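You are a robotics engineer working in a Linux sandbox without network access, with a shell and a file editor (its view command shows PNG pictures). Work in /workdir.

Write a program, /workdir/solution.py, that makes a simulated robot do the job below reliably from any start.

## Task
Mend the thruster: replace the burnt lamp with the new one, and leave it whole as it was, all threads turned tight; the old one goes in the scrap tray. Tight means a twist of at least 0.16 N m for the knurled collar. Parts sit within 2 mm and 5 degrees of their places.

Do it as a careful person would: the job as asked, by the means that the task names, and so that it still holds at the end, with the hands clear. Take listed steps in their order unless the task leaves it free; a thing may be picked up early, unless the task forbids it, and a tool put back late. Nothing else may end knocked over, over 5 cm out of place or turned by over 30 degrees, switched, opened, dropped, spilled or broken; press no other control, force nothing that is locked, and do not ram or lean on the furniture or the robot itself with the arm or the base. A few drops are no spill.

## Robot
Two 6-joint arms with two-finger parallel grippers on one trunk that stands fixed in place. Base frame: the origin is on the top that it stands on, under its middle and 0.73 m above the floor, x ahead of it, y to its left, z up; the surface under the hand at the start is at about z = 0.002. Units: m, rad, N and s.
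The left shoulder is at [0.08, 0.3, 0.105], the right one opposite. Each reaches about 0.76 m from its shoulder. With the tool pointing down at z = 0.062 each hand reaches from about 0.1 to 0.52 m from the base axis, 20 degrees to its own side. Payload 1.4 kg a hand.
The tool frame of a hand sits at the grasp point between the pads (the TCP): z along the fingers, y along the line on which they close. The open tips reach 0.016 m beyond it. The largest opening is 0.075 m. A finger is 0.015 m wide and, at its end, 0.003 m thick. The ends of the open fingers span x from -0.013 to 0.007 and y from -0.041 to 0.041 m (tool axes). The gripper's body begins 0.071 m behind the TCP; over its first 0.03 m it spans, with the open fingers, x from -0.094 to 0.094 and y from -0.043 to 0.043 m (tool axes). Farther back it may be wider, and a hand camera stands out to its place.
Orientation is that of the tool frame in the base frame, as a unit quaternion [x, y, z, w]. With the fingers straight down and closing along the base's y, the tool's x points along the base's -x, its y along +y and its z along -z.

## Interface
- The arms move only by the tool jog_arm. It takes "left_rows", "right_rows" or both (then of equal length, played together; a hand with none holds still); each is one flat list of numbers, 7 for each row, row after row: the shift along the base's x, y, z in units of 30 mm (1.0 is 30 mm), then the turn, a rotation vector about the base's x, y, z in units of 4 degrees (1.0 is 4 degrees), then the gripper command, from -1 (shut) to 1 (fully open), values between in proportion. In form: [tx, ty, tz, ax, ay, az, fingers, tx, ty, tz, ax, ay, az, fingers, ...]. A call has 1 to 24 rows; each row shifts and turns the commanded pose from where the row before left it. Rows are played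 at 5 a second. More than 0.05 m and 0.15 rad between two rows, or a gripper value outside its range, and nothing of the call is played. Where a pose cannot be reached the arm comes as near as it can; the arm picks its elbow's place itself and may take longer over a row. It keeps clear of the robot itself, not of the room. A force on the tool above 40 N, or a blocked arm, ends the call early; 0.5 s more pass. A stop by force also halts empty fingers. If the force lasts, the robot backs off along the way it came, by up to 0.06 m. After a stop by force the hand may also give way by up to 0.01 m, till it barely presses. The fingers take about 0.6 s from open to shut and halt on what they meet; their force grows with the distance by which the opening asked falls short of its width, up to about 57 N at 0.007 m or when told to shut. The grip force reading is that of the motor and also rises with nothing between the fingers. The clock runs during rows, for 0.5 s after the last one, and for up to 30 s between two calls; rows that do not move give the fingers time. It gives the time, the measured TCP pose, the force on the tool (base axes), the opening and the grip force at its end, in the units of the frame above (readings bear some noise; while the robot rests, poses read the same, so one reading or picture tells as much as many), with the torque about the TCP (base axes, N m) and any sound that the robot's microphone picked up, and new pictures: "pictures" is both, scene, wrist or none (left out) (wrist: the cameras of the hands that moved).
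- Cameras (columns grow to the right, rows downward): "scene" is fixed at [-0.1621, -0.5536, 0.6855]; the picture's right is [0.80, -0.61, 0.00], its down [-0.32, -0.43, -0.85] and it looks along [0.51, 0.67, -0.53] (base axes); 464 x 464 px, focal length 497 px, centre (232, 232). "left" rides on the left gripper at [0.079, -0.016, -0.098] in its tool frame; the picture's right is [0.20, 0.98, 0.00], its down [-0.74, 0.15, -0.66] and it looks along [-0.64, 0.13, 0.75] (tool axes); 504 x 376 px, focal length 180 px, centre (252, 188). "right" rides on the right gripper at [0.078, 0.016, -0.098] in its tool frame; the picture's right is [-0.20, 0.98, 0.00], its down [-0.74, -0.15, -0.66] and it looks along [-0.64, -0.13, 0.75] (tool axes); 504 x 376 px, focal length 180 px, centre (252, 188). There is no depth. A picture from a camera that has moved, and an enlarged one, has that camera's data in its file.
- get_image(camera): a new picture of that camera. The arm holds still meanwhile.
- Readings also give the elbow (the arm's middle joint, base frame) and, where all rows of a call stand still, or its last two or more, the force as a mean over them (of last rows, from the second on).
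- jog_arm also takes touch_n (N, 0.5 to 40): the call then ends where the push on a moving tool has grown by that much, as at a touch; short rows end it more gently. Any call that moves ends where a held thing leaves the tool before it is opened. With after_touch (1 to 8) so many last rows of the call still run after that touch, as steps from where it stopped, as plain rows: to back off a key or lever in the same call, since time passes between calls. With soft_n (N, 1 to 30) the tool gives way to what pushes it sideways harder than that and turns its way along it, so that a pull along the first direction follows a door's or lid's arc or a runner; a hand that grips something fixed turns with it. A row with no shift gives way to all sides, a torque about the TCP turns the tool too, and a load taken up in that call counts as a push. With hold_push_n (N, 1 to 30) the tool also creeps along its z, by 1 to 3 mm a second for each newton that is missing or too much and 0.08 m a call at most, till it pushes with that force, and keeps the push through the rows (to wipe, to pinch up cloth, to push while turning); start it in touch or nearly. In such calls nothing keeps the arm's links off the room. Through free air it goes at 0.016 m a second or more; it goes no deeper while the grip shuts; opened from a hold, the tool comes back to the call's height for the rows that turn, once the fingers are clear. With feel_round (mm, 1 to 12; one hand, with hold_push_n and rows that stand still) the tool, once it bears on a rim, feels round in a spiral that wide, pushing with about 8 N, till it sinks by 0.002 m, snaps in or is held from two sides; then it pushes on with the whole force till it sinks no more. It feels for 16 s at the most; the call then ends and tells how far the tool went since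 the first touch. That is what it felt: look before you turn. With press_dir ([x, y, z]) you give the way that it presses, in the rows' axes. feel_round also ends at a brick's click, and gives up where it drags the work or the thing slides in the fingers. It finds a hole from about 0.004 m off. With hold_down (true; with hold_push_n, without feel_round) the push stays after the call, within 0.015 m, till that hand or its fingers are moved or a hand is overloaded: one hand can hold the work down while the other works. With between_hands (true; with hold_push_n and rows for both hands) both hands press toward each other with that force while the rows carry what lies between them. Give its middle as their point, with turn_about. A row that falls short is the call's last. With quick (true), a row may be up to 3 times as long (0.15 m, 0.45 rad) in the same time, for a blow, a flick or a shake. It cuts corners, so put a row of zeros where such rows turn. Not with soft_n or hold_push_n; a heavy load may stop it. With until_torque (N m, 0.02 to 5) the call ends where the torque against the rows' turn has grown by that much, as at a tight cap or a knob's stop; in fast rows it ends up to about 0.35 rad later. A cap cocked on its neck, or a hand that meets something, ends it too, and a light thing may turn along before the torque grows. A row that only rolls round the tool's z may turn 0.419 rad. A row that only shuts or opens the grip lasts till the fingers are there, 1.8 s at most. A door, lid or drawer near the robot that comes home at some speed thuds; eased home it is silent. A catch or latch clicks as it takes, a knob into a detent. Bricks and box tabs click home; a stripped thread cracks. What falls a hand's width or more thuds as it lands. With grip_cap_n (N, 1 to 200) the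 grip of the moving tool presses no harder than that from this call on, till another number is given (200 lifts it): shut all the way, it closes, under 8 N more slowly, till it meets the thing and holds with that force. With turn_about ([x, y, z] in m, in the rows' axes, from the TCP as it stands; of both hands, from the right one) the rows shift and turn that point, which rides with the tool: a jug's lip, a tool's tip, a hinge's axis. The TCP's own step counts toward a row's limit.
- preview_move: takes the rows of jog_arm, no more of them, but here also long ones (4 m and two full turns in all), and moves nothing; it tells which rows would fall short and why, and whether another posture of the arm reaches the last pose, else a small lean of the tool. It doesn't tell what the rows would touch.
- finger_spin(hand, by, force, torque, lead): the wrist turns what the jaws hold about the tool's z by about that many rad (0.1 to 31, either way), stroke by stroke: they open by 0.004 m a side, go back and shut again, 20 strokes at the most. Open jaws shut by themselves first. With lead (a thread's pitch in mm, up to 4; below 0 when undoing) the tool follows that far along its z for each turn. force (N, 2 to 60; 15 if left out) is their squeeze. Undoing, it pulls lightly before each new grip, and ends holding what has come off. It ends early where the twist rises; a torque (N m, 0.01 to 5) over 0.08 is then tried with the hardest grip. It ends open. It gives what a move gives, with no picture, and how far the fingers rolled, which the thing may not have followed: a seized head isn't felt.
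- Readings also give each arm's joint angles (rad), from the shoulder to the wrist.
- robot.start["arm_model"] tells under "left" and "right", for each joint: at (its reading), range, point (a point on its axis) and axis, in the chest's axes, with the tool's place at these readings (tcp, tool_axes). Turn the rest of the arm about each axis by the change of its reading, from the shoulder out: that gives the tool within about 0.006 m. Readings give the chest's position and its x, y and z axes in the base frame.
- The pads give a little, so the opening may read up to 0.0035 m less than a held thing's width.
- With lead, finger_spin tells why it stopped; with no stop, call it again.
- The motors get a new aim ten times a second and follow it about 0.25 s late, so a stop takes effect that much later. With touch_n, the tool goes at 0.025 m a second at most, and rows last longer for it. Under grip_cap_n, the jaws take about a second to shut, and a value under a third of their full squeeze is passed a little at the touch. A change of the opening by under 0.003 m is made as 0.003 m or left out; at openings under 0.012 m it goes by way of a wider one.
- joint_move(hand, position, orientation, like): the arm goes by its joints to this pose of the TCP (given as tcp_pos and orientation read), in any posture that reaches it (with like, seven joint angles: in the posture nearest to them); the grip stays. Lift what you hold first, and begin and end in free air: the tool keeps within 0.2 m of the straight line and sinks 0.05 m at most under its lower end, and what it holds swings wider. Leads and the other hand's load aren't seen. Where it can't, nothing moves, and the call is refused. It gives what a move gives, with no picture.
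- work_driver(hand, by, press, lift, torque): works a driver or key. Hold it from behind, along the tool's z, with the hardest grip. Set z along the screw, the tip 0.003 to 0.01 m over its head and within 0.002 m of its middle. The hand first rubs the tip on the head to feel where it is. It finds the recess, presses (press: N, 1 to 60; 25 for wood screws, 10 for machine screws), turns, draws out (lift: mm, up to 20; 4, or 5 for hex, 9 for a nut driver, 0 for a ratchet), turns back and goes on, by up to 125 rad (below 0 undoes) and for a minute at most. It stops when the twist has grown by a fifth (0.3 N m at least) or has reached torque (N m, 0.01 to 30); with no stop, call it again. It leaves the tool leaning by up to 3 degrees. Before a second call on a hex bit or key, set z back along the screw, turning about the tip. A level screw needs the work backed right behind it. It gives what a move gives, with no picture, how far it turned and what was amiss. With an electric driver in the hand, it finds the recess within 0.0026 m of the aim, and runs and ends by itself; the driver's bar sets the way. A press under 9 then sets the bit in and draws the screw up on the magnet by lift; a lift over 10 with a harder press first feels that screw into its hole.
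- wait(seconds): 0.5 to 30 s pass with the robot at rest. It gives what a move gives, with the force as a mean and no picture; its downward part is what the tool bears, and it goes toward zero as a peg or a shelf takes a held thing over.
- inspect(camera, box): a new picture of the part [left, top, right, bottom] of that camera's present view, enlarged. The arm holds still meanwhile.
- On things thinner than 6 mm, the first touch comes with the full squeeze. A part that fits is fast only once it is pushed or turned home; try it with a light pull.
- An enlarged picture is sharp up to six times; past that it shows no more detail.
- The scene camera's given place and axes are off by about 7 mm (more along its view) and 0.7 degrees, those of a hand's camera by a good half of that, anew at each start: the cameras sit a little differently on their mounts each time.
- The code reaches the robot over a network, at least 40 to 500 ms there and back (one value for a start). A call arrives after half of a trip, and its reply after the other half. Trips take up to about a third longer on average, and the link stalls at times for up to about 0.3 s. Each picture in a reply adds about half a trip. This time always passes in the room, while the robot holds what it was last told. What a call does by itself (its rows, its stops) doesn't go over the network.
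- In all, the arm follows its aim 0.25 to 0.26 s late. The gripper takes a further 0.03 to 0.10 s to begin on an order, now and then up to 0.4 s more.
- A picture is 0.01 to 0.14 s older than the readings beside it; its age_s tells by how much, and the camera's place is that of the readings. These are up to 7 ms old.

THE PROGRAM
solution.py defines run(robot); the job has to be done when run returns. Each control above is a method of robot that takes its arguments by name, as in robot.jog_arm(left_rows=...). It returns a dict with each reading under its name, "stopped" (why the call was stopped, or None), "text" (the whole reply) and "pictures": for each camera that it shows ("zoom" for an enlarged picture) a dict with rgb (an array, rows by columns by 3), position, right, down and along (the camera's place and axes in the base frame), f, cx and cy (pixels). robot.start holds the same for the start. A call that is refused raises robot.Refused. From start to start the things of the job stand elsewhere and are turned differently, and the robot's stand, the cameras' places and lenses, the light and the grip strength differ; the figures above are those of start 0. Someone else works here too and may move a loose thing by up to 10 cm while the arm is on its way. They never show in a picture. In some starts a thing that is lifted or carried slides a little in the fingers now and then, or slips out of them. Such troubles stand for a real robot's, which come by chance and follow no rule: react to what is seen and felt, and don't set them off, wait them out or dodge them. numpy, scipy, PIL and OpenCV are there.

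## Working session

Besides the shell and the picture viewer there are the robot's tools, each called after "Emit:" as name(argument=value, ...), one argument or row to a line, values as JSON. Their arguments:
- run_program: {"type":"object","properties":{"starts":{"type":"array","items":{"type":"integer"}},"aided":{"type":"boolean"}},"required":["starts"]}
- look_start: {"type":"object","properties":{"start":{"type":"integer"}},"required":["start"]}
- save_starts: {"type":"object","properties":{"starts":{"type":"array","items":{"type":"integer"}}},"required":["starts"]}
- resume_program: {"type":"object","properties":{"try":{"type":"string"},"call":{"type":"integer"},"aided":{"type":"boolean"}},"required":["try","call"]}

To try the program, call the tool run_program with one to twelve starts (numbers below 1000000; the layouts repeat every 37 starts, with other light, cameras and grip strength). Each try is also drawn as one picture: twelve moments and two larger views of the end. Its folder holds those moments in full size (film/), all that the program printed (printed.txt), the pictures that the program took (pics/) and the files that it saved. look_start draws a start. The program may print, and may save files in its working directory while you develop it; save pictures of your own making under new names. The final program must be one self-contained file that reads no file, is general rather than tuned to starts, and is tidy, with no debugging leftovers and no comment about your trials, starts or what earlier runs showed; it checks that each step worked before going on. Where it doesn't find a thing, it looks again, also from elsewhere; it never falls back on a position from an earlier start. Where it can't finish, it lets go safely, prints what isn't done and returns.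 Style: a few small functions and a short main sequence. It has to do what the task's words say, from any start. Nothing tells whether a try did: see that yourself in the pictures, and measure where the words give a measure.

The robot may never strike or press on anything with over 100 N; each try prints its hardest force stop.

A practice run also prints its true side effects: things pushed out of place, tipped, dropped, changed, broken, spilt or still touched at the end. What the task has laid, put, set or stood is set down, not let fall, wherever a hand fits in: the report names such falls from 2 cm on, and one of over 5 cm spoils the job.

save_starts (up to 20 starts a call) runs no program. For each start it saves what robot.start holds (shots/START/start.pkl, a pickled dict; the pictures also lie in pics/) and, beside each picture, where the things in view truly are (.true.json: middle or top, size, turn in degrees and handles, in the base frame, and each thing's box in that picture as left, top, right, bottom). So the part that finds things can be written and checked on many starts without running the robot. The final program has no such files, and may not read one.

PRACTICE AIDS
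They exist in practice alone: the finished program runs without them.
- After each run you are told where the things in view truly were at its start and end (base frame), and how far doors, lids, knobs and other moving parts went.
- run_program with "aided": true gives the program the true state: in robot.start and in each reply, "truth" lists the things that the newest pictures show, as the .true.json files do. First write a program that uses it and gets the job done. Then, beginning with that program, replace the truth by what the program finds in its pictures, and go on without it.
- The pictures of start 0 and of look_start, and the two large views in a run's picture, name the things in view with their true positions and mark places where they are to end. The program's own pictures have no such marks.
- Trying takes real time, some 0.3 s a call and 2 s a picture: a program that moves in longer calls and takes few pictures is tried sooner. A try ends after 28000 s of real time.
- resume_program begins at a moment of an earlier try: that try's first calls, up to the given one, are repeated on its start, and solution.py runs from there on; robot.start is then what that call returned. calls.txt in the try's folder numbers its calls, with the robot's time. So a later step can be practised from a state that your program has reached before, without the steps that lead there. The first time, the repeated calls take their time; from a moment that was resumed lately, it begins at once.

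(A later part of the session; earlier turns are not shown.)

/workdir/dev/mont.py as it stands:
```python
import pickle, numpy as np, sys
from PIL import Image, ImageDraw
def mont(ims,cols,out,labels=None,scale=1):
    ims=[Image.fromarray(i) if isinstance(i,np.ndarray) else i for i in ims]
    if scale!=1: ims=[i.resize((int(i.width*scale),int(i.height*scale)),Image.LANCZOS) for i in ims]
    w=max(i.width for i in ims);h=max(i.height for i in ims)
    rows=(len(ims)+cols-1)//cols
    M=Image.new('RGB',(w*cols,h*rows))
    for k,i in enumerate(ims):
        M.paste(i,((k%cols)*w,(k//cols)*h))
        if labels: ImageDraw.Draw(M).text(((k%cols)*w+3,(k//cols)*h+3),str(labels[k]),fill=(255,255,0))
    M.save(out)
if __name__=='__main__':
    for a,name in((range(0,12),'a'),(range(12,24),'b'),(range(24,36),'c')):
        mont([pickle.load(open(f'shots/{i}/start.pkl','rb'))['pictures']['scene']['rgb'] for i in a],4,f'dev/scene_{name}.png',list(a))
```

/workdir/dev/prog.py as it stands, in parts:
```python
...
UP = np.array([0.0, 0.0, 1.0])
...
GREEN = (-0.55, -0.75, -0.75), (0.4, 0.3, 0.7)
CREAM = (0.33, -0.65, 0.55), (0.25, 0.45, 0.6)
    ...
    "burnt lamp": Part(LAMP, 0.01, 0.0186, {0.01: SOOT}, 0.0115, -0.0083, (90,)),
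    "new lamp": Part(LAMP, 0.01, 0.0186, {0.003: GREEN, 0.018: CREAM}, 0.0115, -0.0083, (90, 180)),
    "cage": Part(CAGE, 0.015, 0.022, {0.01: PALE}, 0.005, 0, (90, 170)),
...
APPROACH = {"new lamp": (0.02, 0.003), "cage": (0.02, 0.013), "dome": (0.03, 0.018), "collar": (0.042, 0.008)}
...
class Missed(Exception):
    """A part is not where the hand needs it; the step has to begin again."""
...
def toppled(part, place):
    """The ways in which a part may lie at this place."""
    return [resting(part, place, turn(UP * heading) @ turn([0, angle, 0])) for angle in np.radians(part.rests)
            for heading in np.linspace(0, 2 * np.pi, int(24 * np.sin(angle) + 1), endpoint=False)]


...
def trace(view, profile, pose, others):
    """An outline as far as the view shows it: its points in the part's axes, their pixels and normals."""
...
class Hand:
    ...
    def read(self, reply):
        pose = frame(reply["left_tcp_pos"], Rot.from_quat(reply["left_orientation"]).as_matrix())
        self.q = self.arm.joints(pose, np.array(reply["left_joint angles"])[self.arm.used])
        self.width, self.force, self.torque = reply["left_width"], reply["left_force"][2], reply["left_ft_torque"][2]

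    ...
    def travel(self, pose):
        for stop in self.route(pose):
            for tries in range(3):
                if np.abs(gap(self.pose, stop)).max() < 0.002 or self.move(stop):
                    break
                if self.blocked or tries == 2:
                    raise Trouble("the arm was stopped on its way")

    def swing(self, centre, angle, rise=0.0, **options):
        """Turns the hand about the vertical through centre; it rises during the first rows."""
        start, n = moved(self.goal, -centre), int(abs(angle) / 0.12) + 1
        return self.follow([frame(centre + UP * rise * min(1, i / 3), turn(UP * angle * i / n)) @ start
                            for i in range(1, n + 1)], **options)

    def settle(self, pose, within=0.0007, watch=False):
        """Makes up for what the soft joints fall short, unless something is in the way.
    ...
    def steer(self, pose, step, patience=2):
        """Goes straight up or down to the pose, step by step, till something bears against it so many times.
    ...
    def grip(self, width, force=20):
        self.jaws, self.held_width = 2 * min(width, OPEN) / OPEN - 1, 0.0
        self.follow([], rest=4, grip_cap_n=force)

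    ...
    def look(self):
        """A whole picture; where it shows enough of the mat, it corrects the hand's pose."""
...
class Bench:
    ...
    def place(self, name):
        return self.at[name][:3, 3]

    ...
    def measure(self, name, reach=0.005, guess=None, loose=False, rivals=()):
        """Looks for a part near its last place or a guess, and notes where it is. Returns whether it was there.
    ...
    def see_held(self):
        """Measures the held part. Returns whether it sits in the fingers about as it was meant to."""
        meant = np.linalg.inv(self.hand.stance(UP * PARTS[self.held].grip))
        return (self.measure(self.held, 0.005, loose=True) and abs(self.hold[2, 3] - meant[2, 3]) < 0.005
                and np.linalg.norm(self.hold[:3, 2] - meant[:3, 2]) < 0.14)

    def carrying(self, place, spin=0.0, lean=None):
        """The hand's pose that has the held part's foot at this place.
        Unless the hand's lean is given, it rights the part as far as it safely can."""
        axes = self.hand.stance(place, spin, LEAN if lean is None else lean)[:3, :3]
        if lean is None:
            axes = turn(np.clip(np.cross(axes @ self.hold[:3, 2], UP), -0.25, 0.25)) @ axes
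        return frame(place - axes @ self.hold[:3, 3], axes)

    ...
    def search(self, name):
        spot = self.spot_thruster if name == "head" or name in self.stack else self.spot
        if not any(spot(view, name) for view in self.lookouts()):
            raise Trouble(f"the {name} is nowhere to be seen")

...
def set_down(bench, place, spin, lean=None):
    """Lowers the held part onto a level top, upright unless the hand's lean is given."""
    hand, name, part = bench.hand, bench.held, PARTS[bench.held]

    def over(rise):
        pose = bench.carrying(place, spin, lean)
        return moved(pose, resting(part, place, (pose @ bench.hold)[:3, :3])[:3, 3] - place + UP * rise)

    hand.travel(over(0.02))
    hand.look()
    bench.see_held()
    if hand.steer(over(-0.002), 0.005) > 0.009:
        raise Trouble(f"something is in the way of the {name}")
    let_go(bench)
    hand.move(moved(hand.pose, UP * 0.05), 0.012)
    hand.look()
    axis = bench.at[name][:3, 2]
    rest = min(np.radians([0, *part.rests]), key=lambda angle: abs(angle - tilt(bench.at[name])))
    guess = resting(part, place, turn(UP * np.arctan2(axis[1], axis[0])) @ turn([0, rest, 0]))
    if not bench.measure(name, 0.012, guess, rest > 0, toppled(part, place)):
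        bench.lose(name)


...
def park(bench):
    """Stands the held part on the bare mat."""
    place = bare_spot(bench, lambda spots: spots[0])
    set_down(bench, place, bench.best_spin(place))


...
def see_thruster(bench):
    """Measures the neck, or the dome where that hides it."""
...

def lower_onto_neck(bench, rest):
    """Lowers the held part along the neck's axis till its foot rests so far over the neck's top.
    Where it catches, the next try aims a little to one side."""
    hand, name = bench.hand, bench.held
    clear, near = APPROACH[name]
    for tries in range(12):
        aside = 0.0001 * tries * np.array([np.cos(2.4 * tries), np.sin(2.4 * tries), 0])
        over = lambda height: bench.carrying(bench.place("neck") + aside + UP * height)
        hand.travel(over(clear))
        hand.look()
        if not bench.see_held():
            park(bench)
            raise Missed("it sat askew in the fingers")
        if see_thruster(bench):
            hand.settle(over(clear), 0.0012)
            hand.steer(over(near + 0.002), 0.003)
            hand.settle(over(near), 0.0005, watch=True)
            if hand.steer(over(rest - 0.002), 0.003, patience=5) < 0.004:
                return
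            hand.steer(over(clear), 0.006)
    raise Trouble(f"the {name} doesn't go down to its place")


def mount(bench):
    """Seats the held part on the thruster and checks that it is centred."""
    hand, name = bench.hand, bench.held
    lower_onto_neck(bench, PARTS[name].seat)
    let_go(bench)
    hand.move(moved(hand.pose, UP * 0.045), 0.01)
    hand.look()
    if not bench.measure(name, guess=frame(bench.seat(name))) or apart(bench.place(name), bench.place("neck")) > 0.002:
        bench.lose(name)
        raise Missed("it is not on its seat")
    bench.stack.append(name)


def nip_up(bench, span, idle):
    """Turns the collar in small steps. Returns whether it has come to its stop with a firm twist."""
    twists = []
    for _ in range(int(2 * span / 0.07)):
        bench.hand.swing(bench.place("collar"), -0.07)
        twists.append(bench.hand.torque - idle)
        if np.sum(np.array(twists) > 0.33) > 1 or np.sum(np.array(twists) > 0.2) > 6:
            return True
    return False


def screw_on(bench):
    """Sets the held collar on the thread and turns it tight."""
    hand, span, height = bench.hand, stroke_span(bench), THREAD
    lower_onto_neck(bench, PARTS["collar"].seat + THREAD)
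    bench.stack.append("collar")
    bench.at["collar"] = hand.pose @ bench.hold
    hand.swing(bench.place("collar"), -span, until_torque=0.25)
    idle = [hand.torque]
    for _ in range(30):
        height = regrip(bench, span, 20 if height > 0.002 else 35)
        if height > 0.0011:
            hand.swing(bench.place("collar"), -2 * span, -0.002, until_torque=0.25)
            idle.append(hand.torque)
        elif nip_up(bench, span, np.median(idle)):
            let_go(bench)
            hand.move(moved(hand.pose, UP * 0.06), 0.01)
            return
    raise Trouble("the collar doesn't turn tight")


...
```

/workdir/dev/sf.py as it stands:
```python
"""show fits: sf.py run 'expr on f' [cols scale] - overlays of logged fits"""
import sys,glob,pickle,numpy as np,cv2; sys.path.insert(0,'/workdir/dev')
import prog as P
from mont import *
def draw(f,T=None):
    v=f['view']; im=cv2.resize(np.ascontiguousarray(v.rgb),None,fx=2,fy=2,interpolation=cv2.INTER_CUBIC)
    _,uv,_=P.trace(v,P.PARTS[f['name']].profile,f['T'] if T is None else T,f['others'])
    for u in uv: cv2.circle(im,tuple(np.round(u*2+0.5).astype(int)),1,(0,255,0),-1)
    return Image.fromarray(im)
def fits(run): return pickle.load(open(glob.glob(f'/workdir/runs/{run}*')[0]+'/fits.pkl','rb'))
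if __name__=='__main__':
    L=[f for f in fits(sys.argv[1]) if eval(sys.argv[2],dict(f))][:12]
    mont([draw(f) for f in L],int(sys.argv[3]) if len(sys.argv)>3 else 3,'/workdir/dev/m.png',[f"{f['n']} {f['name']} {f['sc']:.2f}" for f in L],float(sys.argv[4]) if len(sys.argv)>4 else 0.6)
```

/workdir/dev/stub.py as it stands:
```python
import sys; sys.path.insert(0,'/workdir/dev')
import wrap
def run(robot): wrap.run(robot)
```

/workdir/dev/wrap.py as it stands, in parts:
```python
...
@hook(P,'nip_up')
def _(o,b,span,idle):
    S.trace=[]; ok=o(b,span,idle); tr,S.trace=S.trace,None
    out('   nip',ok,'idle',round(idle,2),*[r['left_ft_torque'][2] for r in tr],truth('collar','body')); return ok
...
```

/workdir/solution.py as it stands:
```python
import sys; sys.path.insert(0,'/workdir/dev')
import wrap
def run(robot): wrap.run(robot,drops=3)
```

```bash
cd /workdir && awk '/STEP 5/,/STEP 6/' runs/048_start65/trace.txt | grep -v "steer\|settle" | cut -c1-170 | head -60; python3 dev/sf.py 048_start65 'name=="new lamp" and n>=385 and n<=790 and (n<470 or n>760)' 4 0.45
```

```text
[366] STEP 5 put the new lamp in real 349s thruster body[0.358, 0.057, 0.058]y-43t0
[366]    spin -15 at [246.4  44.6   2. ] ease 25.0
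[372]    look True [ 9.6  6.6 -0.6] [ 0.9 -0.5 -0.1] bias [ 0.1  1.1 -0.5  1.2  1.6 -3.5]
[373]    fit new lamp [246.2  45.3   2.8] d[-0.2  0.7  0.8] tilt0@176 sc0.67 
[376]    fit new lamp [246.2  45.3   2.7] d[-0.   0.  -0.1] tilt1@-170 sc0.56 
[379]    fit new lamp [246.4  45.    2.6] d[ 0.2 -0.3 -0.1] tilt0@-167 sc0.66 
[382]   shut_on new lamp w0.0188 T0.03 lamp[0.245, 0.048, 0.012]y119t0
[392]    fit new lamp [247.   44.3  40.6] d[-0.1  0.4 -0.1] tilt0@45 sc0.48 hold[ 1.2  0.5 24. ][-14.8   0.5]
[392]    fit new lamp [247.   44.3  40.6] x35 tilt0@50 sc0.50 hold[ 1.2  0.5 24. ][-14.7   0.4]
[396]    look True [-3.7 -6.8  2. ] [-0.2  0.2 -0.2] bias [ 0.6  1.5 -1.7  2.   1.5 -2.9]
[397]    fit new lamp [353.8  48.8 134.5] d[ 0.1  0.1 -0. ] tilt1@-15 sc0.56 hold[ 1.1  0.6 24. ][-14.6   0.4]
[398]    fit neck [358.   54.5 114. ] d[ 0.3 -0.   0. ]  sc0.63 
[435]    fit new lamp [359.   54.1 134. ] d[ 0.1  0.1 -0. ] tilt0@170 sc0.57 hold[ 1.1  0.6 24.1][-14.6   0.2]
[436]    fit neck [358.1  54.6 114. ] d[0.  0.1 0. ]  sc0.67 
[466]    fit new lamp [357.8  53.5 132.9] d[-0.  0.  0.] tilt0@-19 sc0.55 hold[ 1.1  0.6 24. ][-14.6   0.2]
[467]    fit neck [358.   54.4 114. ] d[-0.1 -0.2  0. ]  sc0.64 
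[501]    fit new lamp [359.3  53.2 134.6] d[-0.   0.  -0.1] tilt0@66 sc0.57 hold[ 1.2  0.6 24. ][-14.7   0.2]
[502]    fit neck [358.   54.4 114. ] d[-0. -0.  0.]  sc0.64 
[532]    fit new lamp [358.7  55.6 133.8] d[ 0.2 -0.1 -0.1] tilt0@-172 sc0.54 hold[ 1.   0.6 24.1][-14.3   0.3]
[533]    fit neck [357.9  54.4 114. ] d[-0.1  0.   0. ]  sc0.64 
[564]    fit new lamp [358.3  53.  134.2] d[-0.1  0.1  0.1] tilt1@-42 sc0.58 hold[ 1.1  0.6 24. ][-14.8   0.2]
[565]    fit neck [358.   54.4 114. ] d[0.1 0.  0. ]  sc0.67 
[602]    fit new lamp [359.   54.8 133.4] d[ 0.  -0.1 -0.1] tilt0@-49 sc0.58 hold[ 1.1  0.6 24.1][-14.6   0.3]
[603]    fit neck [358.1  54.4 114. ] d[ 0.1 -0.1  0. ]  sc0.65 
[635]    fit new lamp [359.   53.4 137.4] d[-0.1  0.1  0.2] tilt0@-171 sc0.60 hold[ 1.2  0.6 24. ][-14.9   0.1]
[636]    fit neck [358.   54.5 114. ] d[-0.1  0.1  0. ]  sc0.66 
[685]    fit new lamp [358.8  53.7 136.1] d[-0.1  0.   0. ] tilt0@132 sc0.59 hold[ 1.3  0.6 24. ][-14.9   0.2]
[686]    fit neck [358.   54.3 114. ] d[-0.1 -0.1  0. ]  sc0.67 
[721]    fit new lamp [358.6  54.8 130.6] d[ 0.  0. -0.] tilt0@-68 sc0.56 hold[ 1.3  0.6 24. ][-14.9   0.2]
[722]    fit neck [358.1  54.4 114. ] d[0.1 0.1 0. ]  sc0.64 
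[767]   !! DROP new lamp from [351.8  54.1 134.2] neck [358.1  54.4 114. ] 0.0188
[777]    fit new lamp [359.3  51.2 132. ] d[ 0.7 -1.3 -3.6] tilt0@159 sc0.56 hold[ 0.8  0.6 27.7][-14.5   0.1]
[778]    fit neck [357.6  53.7 114. ] d[-0.5 -0.7  0. ]  sc0.61 
[801]   let_go new lamp w0.0316 T0.0 lamp[0.358, 0.057, 0.115]y150t0
[804]    fit new lamp [357.9  54.2 105.7] d[0.3 0.5 0. ]  sc0.68 
[804] STEP 6 put the cage back real 654s thruster body[0.358, 0.057, 0.058]y-43t0
```

View /workdir/dev/m.png

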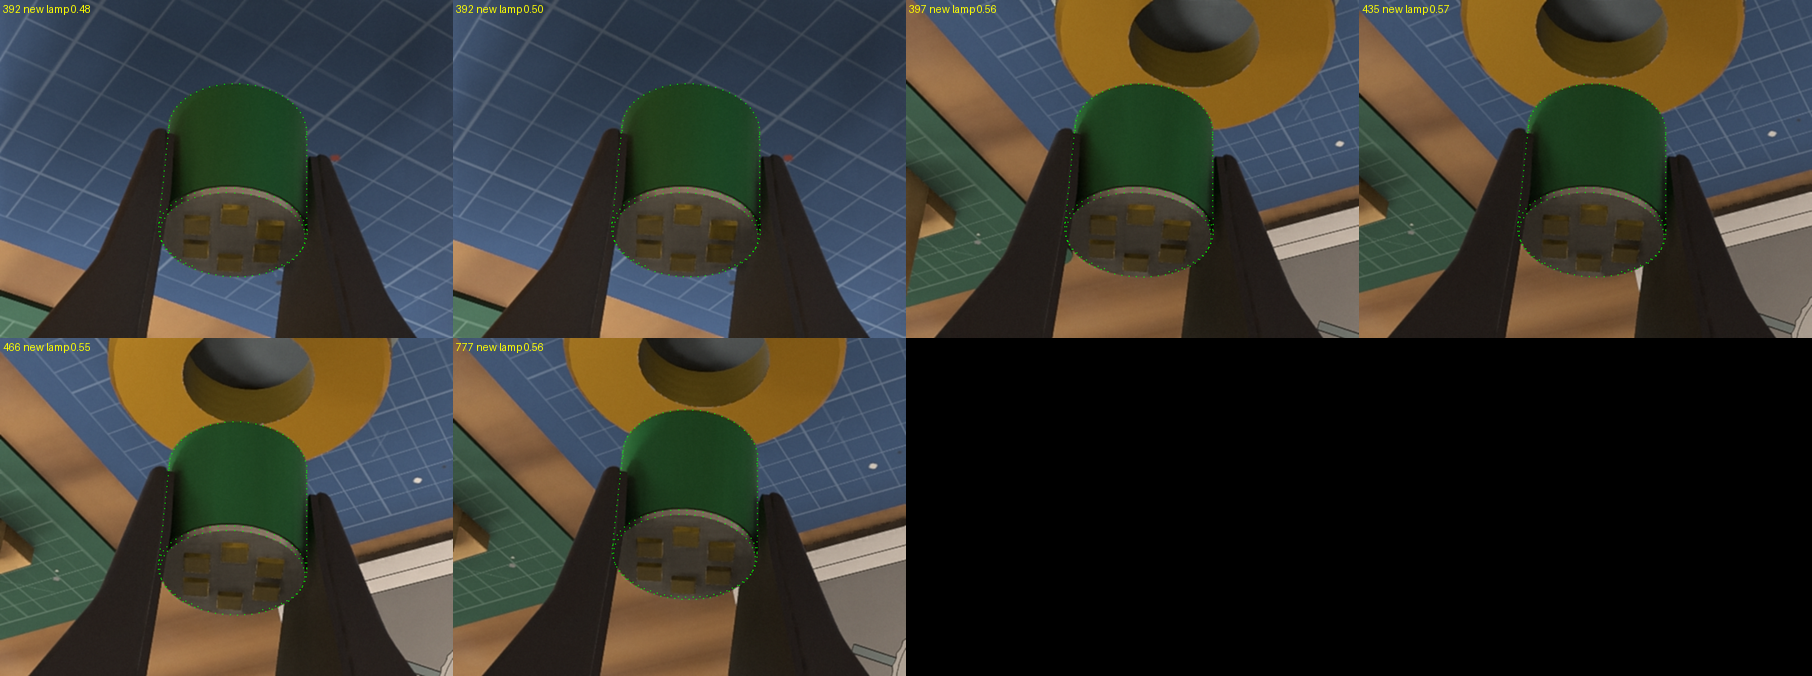

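```bash
cd /workdir && cat > dev/hd.py <<'EOF'
import glob,re,numpy as np
D={};B=[];T={}
for d in sorted(glob.glob('/workdir/runs/04*')+glob.glob('/workdir/runs/03[6-9]*')):
    try: L=open(d+'/trace.txt').read().split('\n')
    except: continue
    first=False; body=[]; step=None; n=0
    for l in L:
        if 'shut_on' in l: first=True
        h=re.search(r'fit (.+?) \[.*sc(\S+) hold\[(.*?)\]\[(.*?)\]',l)
        if h and first and float(h[2])>=0.4:
            first=False
            if abs(float(h[4].split()[0])+15)<6: D.setdefault(h[1],[]).append(float(h[3].split()[2]))
        b=re.search(r'thruster body\[(.*?)\]y(\S+?)t',l)
        if b: body.append([*map(float,b[1].split(',')),float(b[2])])
        s=re.search(r'STEP (\d+)',l)
        if s or 'END' in l:
            if step in(5,6,7,8): T.setdefault(step,[]).append(n)
            step=int(s[1]) if s else None; n=0
        if re.search(r'fit (neck|dome) \[.* 114\. *\]',l) and 'tilt' not in l: n+=1
    if len(body)>5: b=np.array(body); B.append((d.split('/')[-1],round(np.hypot(*(b[-1,:2]-b[0,:2]))*1e3),(b[-1,3]-b[0,3]+180)%360-180))
for k,v in D.items(): print(k,len(v),np.percentile(v,[0,2,10,50,90,98,100]).round(1))
print(sorted(B,key=lambda x:-abs(x[2]))[:12],len(B))
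for k,v in T.items(): print(k,np.bincount(v))
EOF
python3 dev/hd.py; awk '/STEP 8/,0' runs/048_start65/trace.txt | grep -v "steer\|settle\|shut_on" | cut -c1-170 | tail -22
```

```text
new lamp 32 [24.  24.6 25.4 26.6 28.3 28.7 29. ]
collar 61 [17.8 18.3 18.6 19.2 20.7 21.2 21.5]
dome 58 [22.3 22.5 22.9 24.6 26.2 27.  27.6]
cage 61 [18.6 18.9 19.6 20.6 22.  22.9 23.5]
burnt lamp 31 [25.4 25.5 26.7 27.6 29.2 29.5 29.6]
[('048_start65', 10, np.float64(-14.0)), ('048_start67', 8, np.float64(-11.0)), ('046_start55', 10, np.float64(8.0)), ('048_start57', 3, np.float64(-7.0)), ('041_start35', 2, np.float64(-6.0)), ('041_start31', 3, np.float64(-5.0)), ('048_start61', 4, np.float64(5.0)), ('041_start32', 1, np.float64(-4.0)), ('041_start54', 3, np.float64(-4.0)), ('046_start56', 0, np.float64(-4.0)), ('047_start53', 2, np.float64(-4.0)), ('048_start55', 1, np.float64(-4.0))] 29
5 [ 3 23  3  0  0  0  0  0  0  0  0  1]
6 [ 0 25  2]
7 [ 0  0 26  1]
8 [ 1 25  2]
[1031]    fit collar [357.9  54.4 110.8] d[ 0.  -0.   0.5] tilt0@19 sc0.72 
[1034]   let_go collar w0.0676 T0.04 thruster body[0.358, 0.057, 0.058]y-43t0 knurled collar[0.358, 0.057, 0.118]y-35t0
[1037]    fit collar [357.9  54.5 110.1] d[0.1 0.  1. ] tilt0@-5 sc0.72 
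[1041]   let_go collar w0.0676 T0.01 thruster body[0.358, 0.057, 0.058]y-43t0 knurled collar[0.358, 0.057, 0.117]y-148t0
[1044]    fit collar [357.9  54.4 109.6] d[-0.  -0.1  0.8] tilt0@15 sc0.68 
[1050]   let_go collar w0.0668 T0.05 thruster body[0.358, 0.057, 0.058]y-43t0 knurled collar[0.358, 0.057, 0.117]y93t0
[1053]    fit collar [357.9  54.5 109. ] d[-0.   0.1  0.9] tilt0@21 sc0.70 
[1058]   let_go collar w0.0668 T0.03 thruster body[0.358, 0.057, 0.058]y-43t0 knurled collar[0.358, 0.057, 0.116]y-21t0
[1061]    fit collar [357.9  54.6 108.3] d[0.1 0.1 0.3] tilt0@2 sc0.73 
[1065]   let_go collar w0.0668 T0.02 thruster body[0.358, 0.057, 0.058]y-43t0 knurled collar[0.358, 0.057, 0.115]y-133t0
[1068]    fit collar [357.9  54.5 107.4] d[ 0.  -0.   0.3] tilt0@9 sc0.69 
[1099]    nip False idle 0.02 0.03 0.05 0.06 0.05 0.05 0.07 0.04 0.02 0.05 0.02 0.03 0.04 0.05 0.04 0.09 0.04 0.03 0.03 0.03 0.05 0.03 0.02 0.03 0.04 -0.02 0.06 0.02 0.05
[1100]   let_go collar w0.0668 T0.0 thruster body[0.358, 0.058, 0.058]y-44t0 knurled collar[0.358, 0.058, 0.115]y118t0
[1103]    fit collar [358.3  54.8 107.1] d[0.4 0.3 0.7] tilt0@23 sc0.72 
[1137]    nip False idle 0.02 0.04 0.04 0.08 0.01 0.06 0.06 0.03 0.03 0.05 0.06 0.03 0.06 0.01 0.01 0.03 0.0 0.02 0.08 0.02 0.06 0.11 0.12 0.18 0.25 0.21 0.24 0.26 0.08 0
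[1138]   let_go collar w0.0666 T0.2 thruster body[0.362, 0.068, 0.058]y-55t0 knurled collar[0.362, 0.068, 0.114]y8t0
[1141]    fit collar [360.1  63.5 108. ] d[1.7 8.6 1.1] tilt3@-149 sc0.24 
[1141]    fit collar [361.3  64.6 107.2] x35 tilt1@88 sc0.55 
[1147]    nip True idle 0.02 0.28 0.52 0.45 thruster body[0.36, 0.068, 0.058]y-58t0 knurled collar[0.36, 0.068, 0.114]y2t0
[1148]   let_go collar w0.0668 T0.45 thruster body[0.36, 0.068, 0.058]y-58t0 knurled collar[0.36, 0.068, 0.114]y2t0
[1152] END real 973s elbow 0.3201 corner [[ 162. -106.]
 [ 586.  428.]] thruster body[0.36, 0.068, 0.058]y-58t0 lamp[0.36, 0.069, 0.115]y135t0 thruster dome[0.359, 0.069, 0.132]y-77t0 knurled collar[0.36, 0.068, 0.114]y2t0 bur
```

```bash
cd /workdir && grep -h "nip " runs/048_start65/trace.txt runs/048_start67/trace.txt runs/048_start57/trace.txt runs/041_start35/trace.txt | sed 's/thruster //g;s/knurled //g' | cut -c1-420; awk '/STEP 8/,0' runs/048_start67/trace.txt | grep "let_go\|shut_on\|!!" | cut -c1-170 | tail -12; echo; for d in runs/041* runs/046* runs/048*; do grep -h "nip True" $d/trace.txt | sed -E 's/ thruster.*//; s/.*idle (\S+).*((\s\S+){10})$/\1 |\2/' ; done
```

```text
[1099]    nip False idle 0.02 0.03 0.05 0.06 0.05 0.05 0.07 0.04 0.02 0.05 0.02 0.03 0.04 0.05 0.04 0.09 0.04 0.03 0.03 0.03 0.05 0.03 0.02 0.03 0.04 -0.02 0.06 0.02 0.05 0.0 body[0.358, 0.058, 0.058]y-44t0 collar[0.358, 0.058, 0.115]y118t0
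[1137]    nip False idle 0.02 0.04 0.04 0.08 0.01 0.06 0.06 0.03 0.03 0.05 0.06 0.03 0.06 0.01 0.01 0.03 0.0 0.02 0.08 0.02 0.06 0.11 0.12 0.18 0.25 0.21 0.24 0.26 0.08 0.2 body[0.362, 0.068, 0.059]y-55t1 collar[0.362, 0.067, 0.115]y8t1
[1147]    nip True idle 0.02 0.28 0.52 0.45 body[0.36, 0.068, 0.058]y-58t0 collar[0.36, 0.068, 0.114]y2t0
[880]    nip False idle 0.04 0.05 0.03 0.05 0.04 0.06 0.06 0.07 0.06 0.03 0.01 0.02 0.04 0.06 0.08 0.04 0.05 0.03 0.04 0.06 0.13 0.14 0.18 0.23 0.3 0.28 0.15 0.19 0.32 0.54 body[0.341, 0.17, 0.058]y-53t0 collar[0.341, 0.17, 0.114]y-1t0
[889]    nip True idle 0.04 0.48 0.54 body[0.341, 0.17, 0.058]y-56t0 collar[0.341, 0.17, 0.114]y-4t0
[737]    nip False idle 0.05 0.04 0.06 0.1 0.05 0.03 0.04 0.06 0.03 0.08 0.08 0.08 0.07 0.05 0.07 0.06 0.07 0.05 0.05 0.03 0.05 0.01 0.05 0.05 0.02 0.03 0.06 0.02 0.07 0.04 body[0.396, 0.084, 0.058]y-102t0 collar[0.396, 0.084, 0.115]y17t0
[765]    nip True idle 0.05 0.03 0.05 0.03 0.03 0.04 0.05 0.07 0.0 0.06 0.04 0.12 0.13 0.2 0.2 0.29 0.26 0.31 0.45 0.57 body[0.394, 0.087, 0.058]y-109t0 collar[0.394, 0.087, 0.114]y-56t0
[666]    nip False idle 0.04 0.04 0.04 0.05 0.07 0.07 0.02 0.06 0.04 0.07 0.07 0.02 0.05 0.05 0.06 0.05 0.06 0.07 0.0 0.02 0.08 0.07 0.05 0.04 0.09 0.0 0.02 0.06 0.05 0.05 body[0.374, 0.09, 0.058]y-74t0 collar[0.374, 0.09, 0.114]y42t0
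[692]    nip True idle 0.04 0.06 0.06 0.08 0.06 0.06 0.03 0.08 0.05 0.05 0.05 0.13 0.16 0.22 0.26 0.26 0.35 0.36 0.6 0.55 body[0.374, 0.092, 0.058]y-80t0 collar[0.374, 0.092, 0.114]y-30t0
[821]   shut_on collar w0.0546 T0.04 thruster body[0.34, 0.162, 0.058]y-45t0 knurled collar[0.34, 0.162, 0.117]y-151t0
[823]   let_go collar w0.0675 T0.06 thruster body[0.34, 0.162, 0.058]y-45t0 knurled collar[0.34, 0.162, 0.117]y89t0
[829]   shut_on collar w0.0541 T0.02 thruster body[0.34, 0.162, 0.058]y-45t0 knurled collar[0.34, 0.162, 0.117]y93t0
[831]   let_go collar w0.0671 T0.02 thruster body[0.34, 0.162, 0.058]y-45t0 knurled collar[0.34, 0.162, 0.116]y-27t0
[836]   shut_on collar w0.0541 T-0.03 thruster body[0.34, 0.162, 0.058]y-45t0 knurled collar[0.34, 0.162, 0.116]y-20t0
[838]   let_go collar w0.0671 T0.07 thruster body[0.34, 0.162, 0.058]y-45t0 knurled collar[0.34, 0.162, 0.115]y-140t0
[843]   shut_on collar w0.0539 T-0.01 thruster body[0.34, 0.162, 0.058]y-45t0 knurled collar[0.34, 0.162, 0.115]y-139t0
[845]   let_go collar w0.0669 T0.04 thruster body[0.34, 0.162, 0.058]y-45t0 knurled collar[0.34, 0.162, 0.115]y102t0
[851]   shut_on collar w0.0539 T-0.03 thruster body[0.34, 0.162, 0.058]y-45t0 knurled collar[0.34, 0.162, 0.115]y109t0
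[881]   let_go collar w0.0667 T0.54 thruster body[0.341, 0.17, 0.058]y-53t0 knurled collar[0.341, 0.17, 0.114]y-1t0
[887]   shut_on collar w0.0539 T-0.02 thruster body[0.341, 0.17, 0.058]y-53t0 knurled collar[0.341, 0.17, 0.114]y-1t0
[890]   let_go collar w0.0667 T0.54 thruster body[0.341, 0.17, 0.058]y-56t0 knurled collar[0.341, 0.17, 0.114]y-4t0

0.03 | 0.06 0.06 0.12 0.17 0.25 0.27 0.25 0.32 0.39 0.53
0.04 | 0.08 0.09 0.14 0.16 0.25 0.27 0.28 0.26 0.53 0.66
0.04 | 0.06 0.07 0.1 0.2 0.15 0.26 0.22 0.27 0.53 0.76
0.04 | 0.07 0.04 0.13 0.16 0.23 0.26 0.26 0.32 0.4 0.49
0.06 | 0.08 0.05 0.11 0.15 0.21 0.26 0.31 0.32 0.45 0.43
0.04 | 0.05 0.03 0.14 0.22 0.25 0.25 0.33 0.23 0.53 0.53
0.04 | 0.08 0.11 0.18 0.16 0.24 0.32 0.31 0.37 0.21 0.47
0.04 | 0.05 0.13 0.16 0.22 0.26 0.26 0.35 0.36 0.6 0.55
0.04 | 0.07 0.08 0.14 0.17 0.22 0.23 0.22 0.25 0.48 0.46
0.03 | 0.01 0.1 0.11 0.18 0.19 0.27 0.25 0.31 0.46 0.5
0.06 | 0.15 0.15 0.21 0.29 0.31 0.35 0.56 0.36 0.25 0.58
0.05 | 0.04 0.1 0.11 0.19 0.16 0.24 0.29 0.26 0.48 0.45
0.05 | 0.07 0.11 0.15 0.17 0.23 0.23 0.37 0.28 0.41 0.55
0.03 | 0.01 0.11 0.11 0.2 0.24 0.3 0.29 0.28 0.43 0.64
0.05 | 0.05 0.07 0.14 0.19 0.21 0.23 0.3 0.29 0.53 0.55
0.03 | 0.1 0.1 0.15 0.16 0.2 0.22 0.26 0.19 0.57 0.55
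0.04 | 0.11 0.15 0.17 0.2 0.27 0.28 0.29 0.35 0.46 0.48
0.06 | 0.02 0.09 0.14 0.16 0.23 0.2 0.27 0.3 0.6 0.47
0.05 | 0.04 0.12 0.13 0.2 0.2 0.29 0.26 0.31 0.45 0.57
0.04 | 0.05 0.06 0.06 0.17 0.21 0.24 0.36 0.27 0.43 0.5
0.06 | 0.06 0.09 0.18 0.15 0.25 0.28 0.36 0.27 0.53 0.4
0.06 | 0.11 0.14 0.12 0.18 0.17 0.29 0.3 0.31 0.53 0.66
[1147]    nip True idle 0.02 0.28 0.52 0.45
0.04 | 0.06 0.1 0.1 0.2 0.22 0.3 0.3 0.29 0.49 0.49
[889]    nip True idle 0.04 0.48 0.54
```

```bash
cd /workdir && python3 - <<'EOF'
s=open('dev/prog.py').read()
def rep(a,b):
    global s
    assert s.count(a)==1,(a,s.count(a)); s=s.replace(a,b)
rep('{0.003: GREEN, 0.018: CREAM}, 0.0115,','{0.003: GREEN, 0.018: CREAM}, 0.012,')
rep('''        return (self.measure(self.held, 0.005, loose=True) and abs(self.hold[2, 3] - meant[2, 3]) < 0.005
''','''        return (self.measure(self.held, 0.005, loose=True) and -0.0025 < self.hold[2, 3] - meant[2, 3] < 0.005
''')
rep('''    if not bench.measure(name, 0.012, guess, rest > 0, toppled(part, place)):''',
    '''    if not bench.measure(name, 0.012, guess, rest > 0, [bench.at[name], *toppled(part, place)]):''')
old=s[s.index('def lower_onto_neck'):s.index('def mount(bench)')]
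rep(old,'''def lower_onto_neck(bench, rest):
    """Lowers the held part along the neck's axis till its foot rests so far over the neck's top.
    Where it catches, the next try aims a little to one side; where that doesn't help, it is put by for a new grip."""
    hand, name = bench.hand, bench.held
    clear, near = APPROACH[name]
    for tries in range(6):
        aside = 0.00015 * tries * np.array([np.cos(2.4 * tries), np.sin(2.4 * tries), 0])
        over = lambda height: bench.carrying(bench.place("neck") + aside + UP * height)
        hand.travel(over(clear))
        hand.look()
        if not bench.see_held():
            break
        if see_thruster(bench):
            hand.settle(over(clear), 0.0012)
            hand.steer(over(near + 0.002), 0.003)
            hand.settle(over(near), 0.0005, watch=True)
            if hand.steer(over(rest - 0.002), 0.003, patience=5) < 0.004:
                return
            hand.steer(over(clear), 0.006)
    park(bench)
    raise Missed("it needs a better grip")


''')
old=s[s.index('def nip_up'):s.index('def screw_on')]
rep(old,'''def nip_up(bench, span, idle, twists):
    """Turns the collar in small steps, noting the twists. Returns whether it has come firmly to its stop."""
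    for _ in range(int(2 * span / 0.07)):
        bench.hand.swing(bench.place("collar"), -0.07)
        twists.append(bench.hand.torque - idle)
        if np.sum(np.array(twists) > 0.33) > 1 or np.sum(np.array(twists) > 0.2) > 6:
            return True
    return False


''')
rep('    idle = [hand.torque]\n','    idle, twists = [hand.torque], []\n')
rep('nip_up(bench, span, np.median(idle)):','nip_up(bench, span, np.median(idle), twists):')
open('dev/prog.py','w').write(s)
w=open('dev/wrap.py').read()
w=w.replace('''def _(o,b,span,idle):
    S.trace=[]; ok=o(b,span,idle)''','''def _(o,b,span,idle,tw):
    S.trace=[]; ok=o(b,span,idle,tw)''')
open('dev/wrap.py','w').write(w)
EOF
python3 -c "import sys; sys.path.insert(0,'dev'); import wrap"; awk 'length>120' dev/prog.py; awk '/STEP 5/,/STEP 6/' runs/048_start67/trace.txt | grep -v "steer\|settle" | cut -c1-170 | head -40
```

```text
[327] STEP 5 put the new lamp in real 414s thruster body[0.339, 0.162, 0.058]y-45t0
[327]    spin 90 at [149.6 245.1   2. ] ease 15.1
[328]   !! preview left hand would fall short: row 4, 5 (row 4: the arm would meet the robot's body; short by 0.017 m and 0.035 rad; no clear posture reaches the last po
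[329]   !! preview left hand would fall short: row 3, 4 (row 3: the arm would meet the robot's body; short by 0.011 m and 0.017 rad; no clear posture reaches the last po
[330]   !! preview left hand would fall short: row 3, 4 (row 3: the arm would meet the robot's body; short by 0.014 m and 0.017 rad; no clear posture reaches the last po
[331]   !! preview left hand would fall short: row 4, 5 (row 4: the arm would meet the robot's body; short by 0.017 m and 0.035 rad; no clear posture reaches the last po
[332]   !! preview left hand would fall short: row 4, 5 (row 4: the arm would meet the robot's body; short by 0.023 m and 0.035 rad; no clear posture reaches the last po
[333]   !! preview left hand would fall short: row 4, 5 (row 4: the arm would meet the robot's body; short by 0.031 m and 0.052 rad; no clear posture reaches the last po
[334]   !! preview left hand would fall short: row 4, 5 (row 4: the arm would meet the robot's body; short by 0.02 m and 0.035 rad; no clear posture reaches the last pos
[335]   !! preview left hand would fall short: row 4, 5 (row 4: the arm would meet the robot's body; short by 0.02 m and 0.035 rad; no clear posture reaches the last pos
[336]   !! preview left hand would fall short: row 3, 4 (row 3: the arm would meet the robot's body; short by 0.018 m and 0.017 rad; no clear posture reaches the last po
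[337]   !! preview left hand would fall short: row 3, 4 (row 3: the arm would meet the robot's body; short by 0.029 m and 0.07 rad; no clear posture reaches the last pos
[338]   !! preview left hand would fall short: row 3, 4 (row 3: the arm would meet the robot's body; short by 0.023 m and 0.035 rad; no clear posture reaches the last po
[339]   !! preview left hand would fall short: row 3, 4 (row 3: the arm would meet the robot's body; short by 0.019 m and 0.035 rad; no clear posture reaches the last po
[340]   !! preview left hand would fall short: row 3, 4 (row 3: the arm would meet the robot's body; short by 0.006 m and 0.017 rad; no clear posture reaches the last po
[341]   !! preview left hand would fall short: row 3, 4 (row 3: the arm would meet the robot's body; short by 0.022 m and 0.017 rad; no clear posture reaches the last po
[342]   !! preview left hand would fall short: row 3, 4 (row 3: the arm would meet the robot's body; short by 0.027 m and 0.035 rad; no clear posture reaches the last po
[343]   !! preview left hand would fall short: row 4, 5 (row 4: the arm would meet the robot's body; short by 0.024 m and 0.035 rad; no clear posture reaches the last po
[344]   !! preview left hand would fall short: row 4, 5 (row 4: the arm would meet the robot's body; short by 0.018 m and 0.035 rad; no clear posture reaches the last po
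[345]   !! preview left hand would fall short: row 4, 5 (row 4: the arm would meet the robot's body; short by 0.021 m and 0.035 rad; no clear posture reaches the last po
[346]   !! preview left hand would fall short: row 4, 5 (row 4: the arm would meet the robot's body; short by 0.025 m and 0.052 rad; no clear posture reaches the last po
[347]   !! preview left hand would fall short: row 3, 4 (row 3: the arm would meet the robot's body; short by 0.01 m and 0.017 rad; no clear posture reaches the last pos
[348]   !! preview left hand would fall short: row 3, 4 (row 3: the arm would meet the robot's body; short by 0.006 m and 0.017 rad; no clear posture reaches the last po
[349]   !! preview left hand would fall short: row 4, 5 (row 4: the arm would meet the robot's body; short by 0.015 m and 0.035 rad; no clear posture reaches the last po
[350]   !! preview left hand would fall short: row 4, 5 (row 4: the arm would meet the robot's body; short by 0.016 m and 0.035 rad; no clear posture reaches the last po
[351]   !! preview left hand would fall short: row 4, 5 (row 4: the arm would meet the robot's body; short by 0.017 m and 0.035 rad; no clear posture reaches the last po
[352]   !! preview left hand would fall short: row 4, 5 (row 4: the arm would meet the robot's body; short by 0.018 m and 0.035 rad; no clear posture reaches the last po
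[353]   !! preview left hand would fall short: row 4, 5 (row 4: the arm would meet the robot's body; short by 0.03 m and 0.052 rad; no clear posture reaches the last pos
[354]   !! preview left hand would fall short: row 3, 4 (row 3: the arm would meet the robot's body; short by 0.008 m and 0.017 rad; no clear posture reaches the last po
[355]   !! preview left hand would fall short: row 4 (row 4: the arm would meet the robot's body; short by 0.042 m and 0.0 rad; no clear posture reaches the last pose fr
[356]    grasp across [149.6 245.2  25.8] z [ 0.1  0.3 -0.9] ease 9.1 lamp[0.149, 0.247, 0.012]y-7t0 burnt lamp[0.202, 0.118, 0.016]y-72t0
[361]    look True [-5.2 -4.9 -0.5] [-0.2  1.   1. ] bias [ 2.8 -0.2  0.1 -1.  -2.6  1.8]
[362]    fit new lamp [149.7 244.3   2.6] d[ 0.1 -0.8  0.6] tilt0@-135 sc0.62 
[365]    fit new lamp [149.8 244.    0.8] d[ 0.1 -0.3 -1.8] tilt2@-99 sc0.62 
[368]    fit new lamp [149.7 244.    1.3] d[-0.1  0.1  0.6] tilt2@-92 sc0.61 
[372]   shut_on new lamp w0.0189 T-0.06 lamp[0.151, 0.247, 0.012]y-6t0
[382]    fit new lamp [150.9 244.8  38.9] d[1.2 0.1 1.2] tilt1@-159 sc0.66 hold[-6.4  0.5 21.4][19.5 -0.5]
[382]    spin 0 at [300.  50.   2.] ease 25.0
[386]    look True [ 9.  11.2  0.6] [ 0.9 -1.7 -0.4] bias [ 1.2 -1.2  1.3 -1.7 -1.3 -0.7]
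[386]    set_down [300.  50.   2.] 60 -20
```

```bash
cd /workdir && cp dev/stub.py solution.py && cp dev/prog.py dev/prog_049.py && df -h /workdir | tail -1 && du -sh runs
```

```text
/dev/vda        252G   12G   70G  15% /
11G	runs
```

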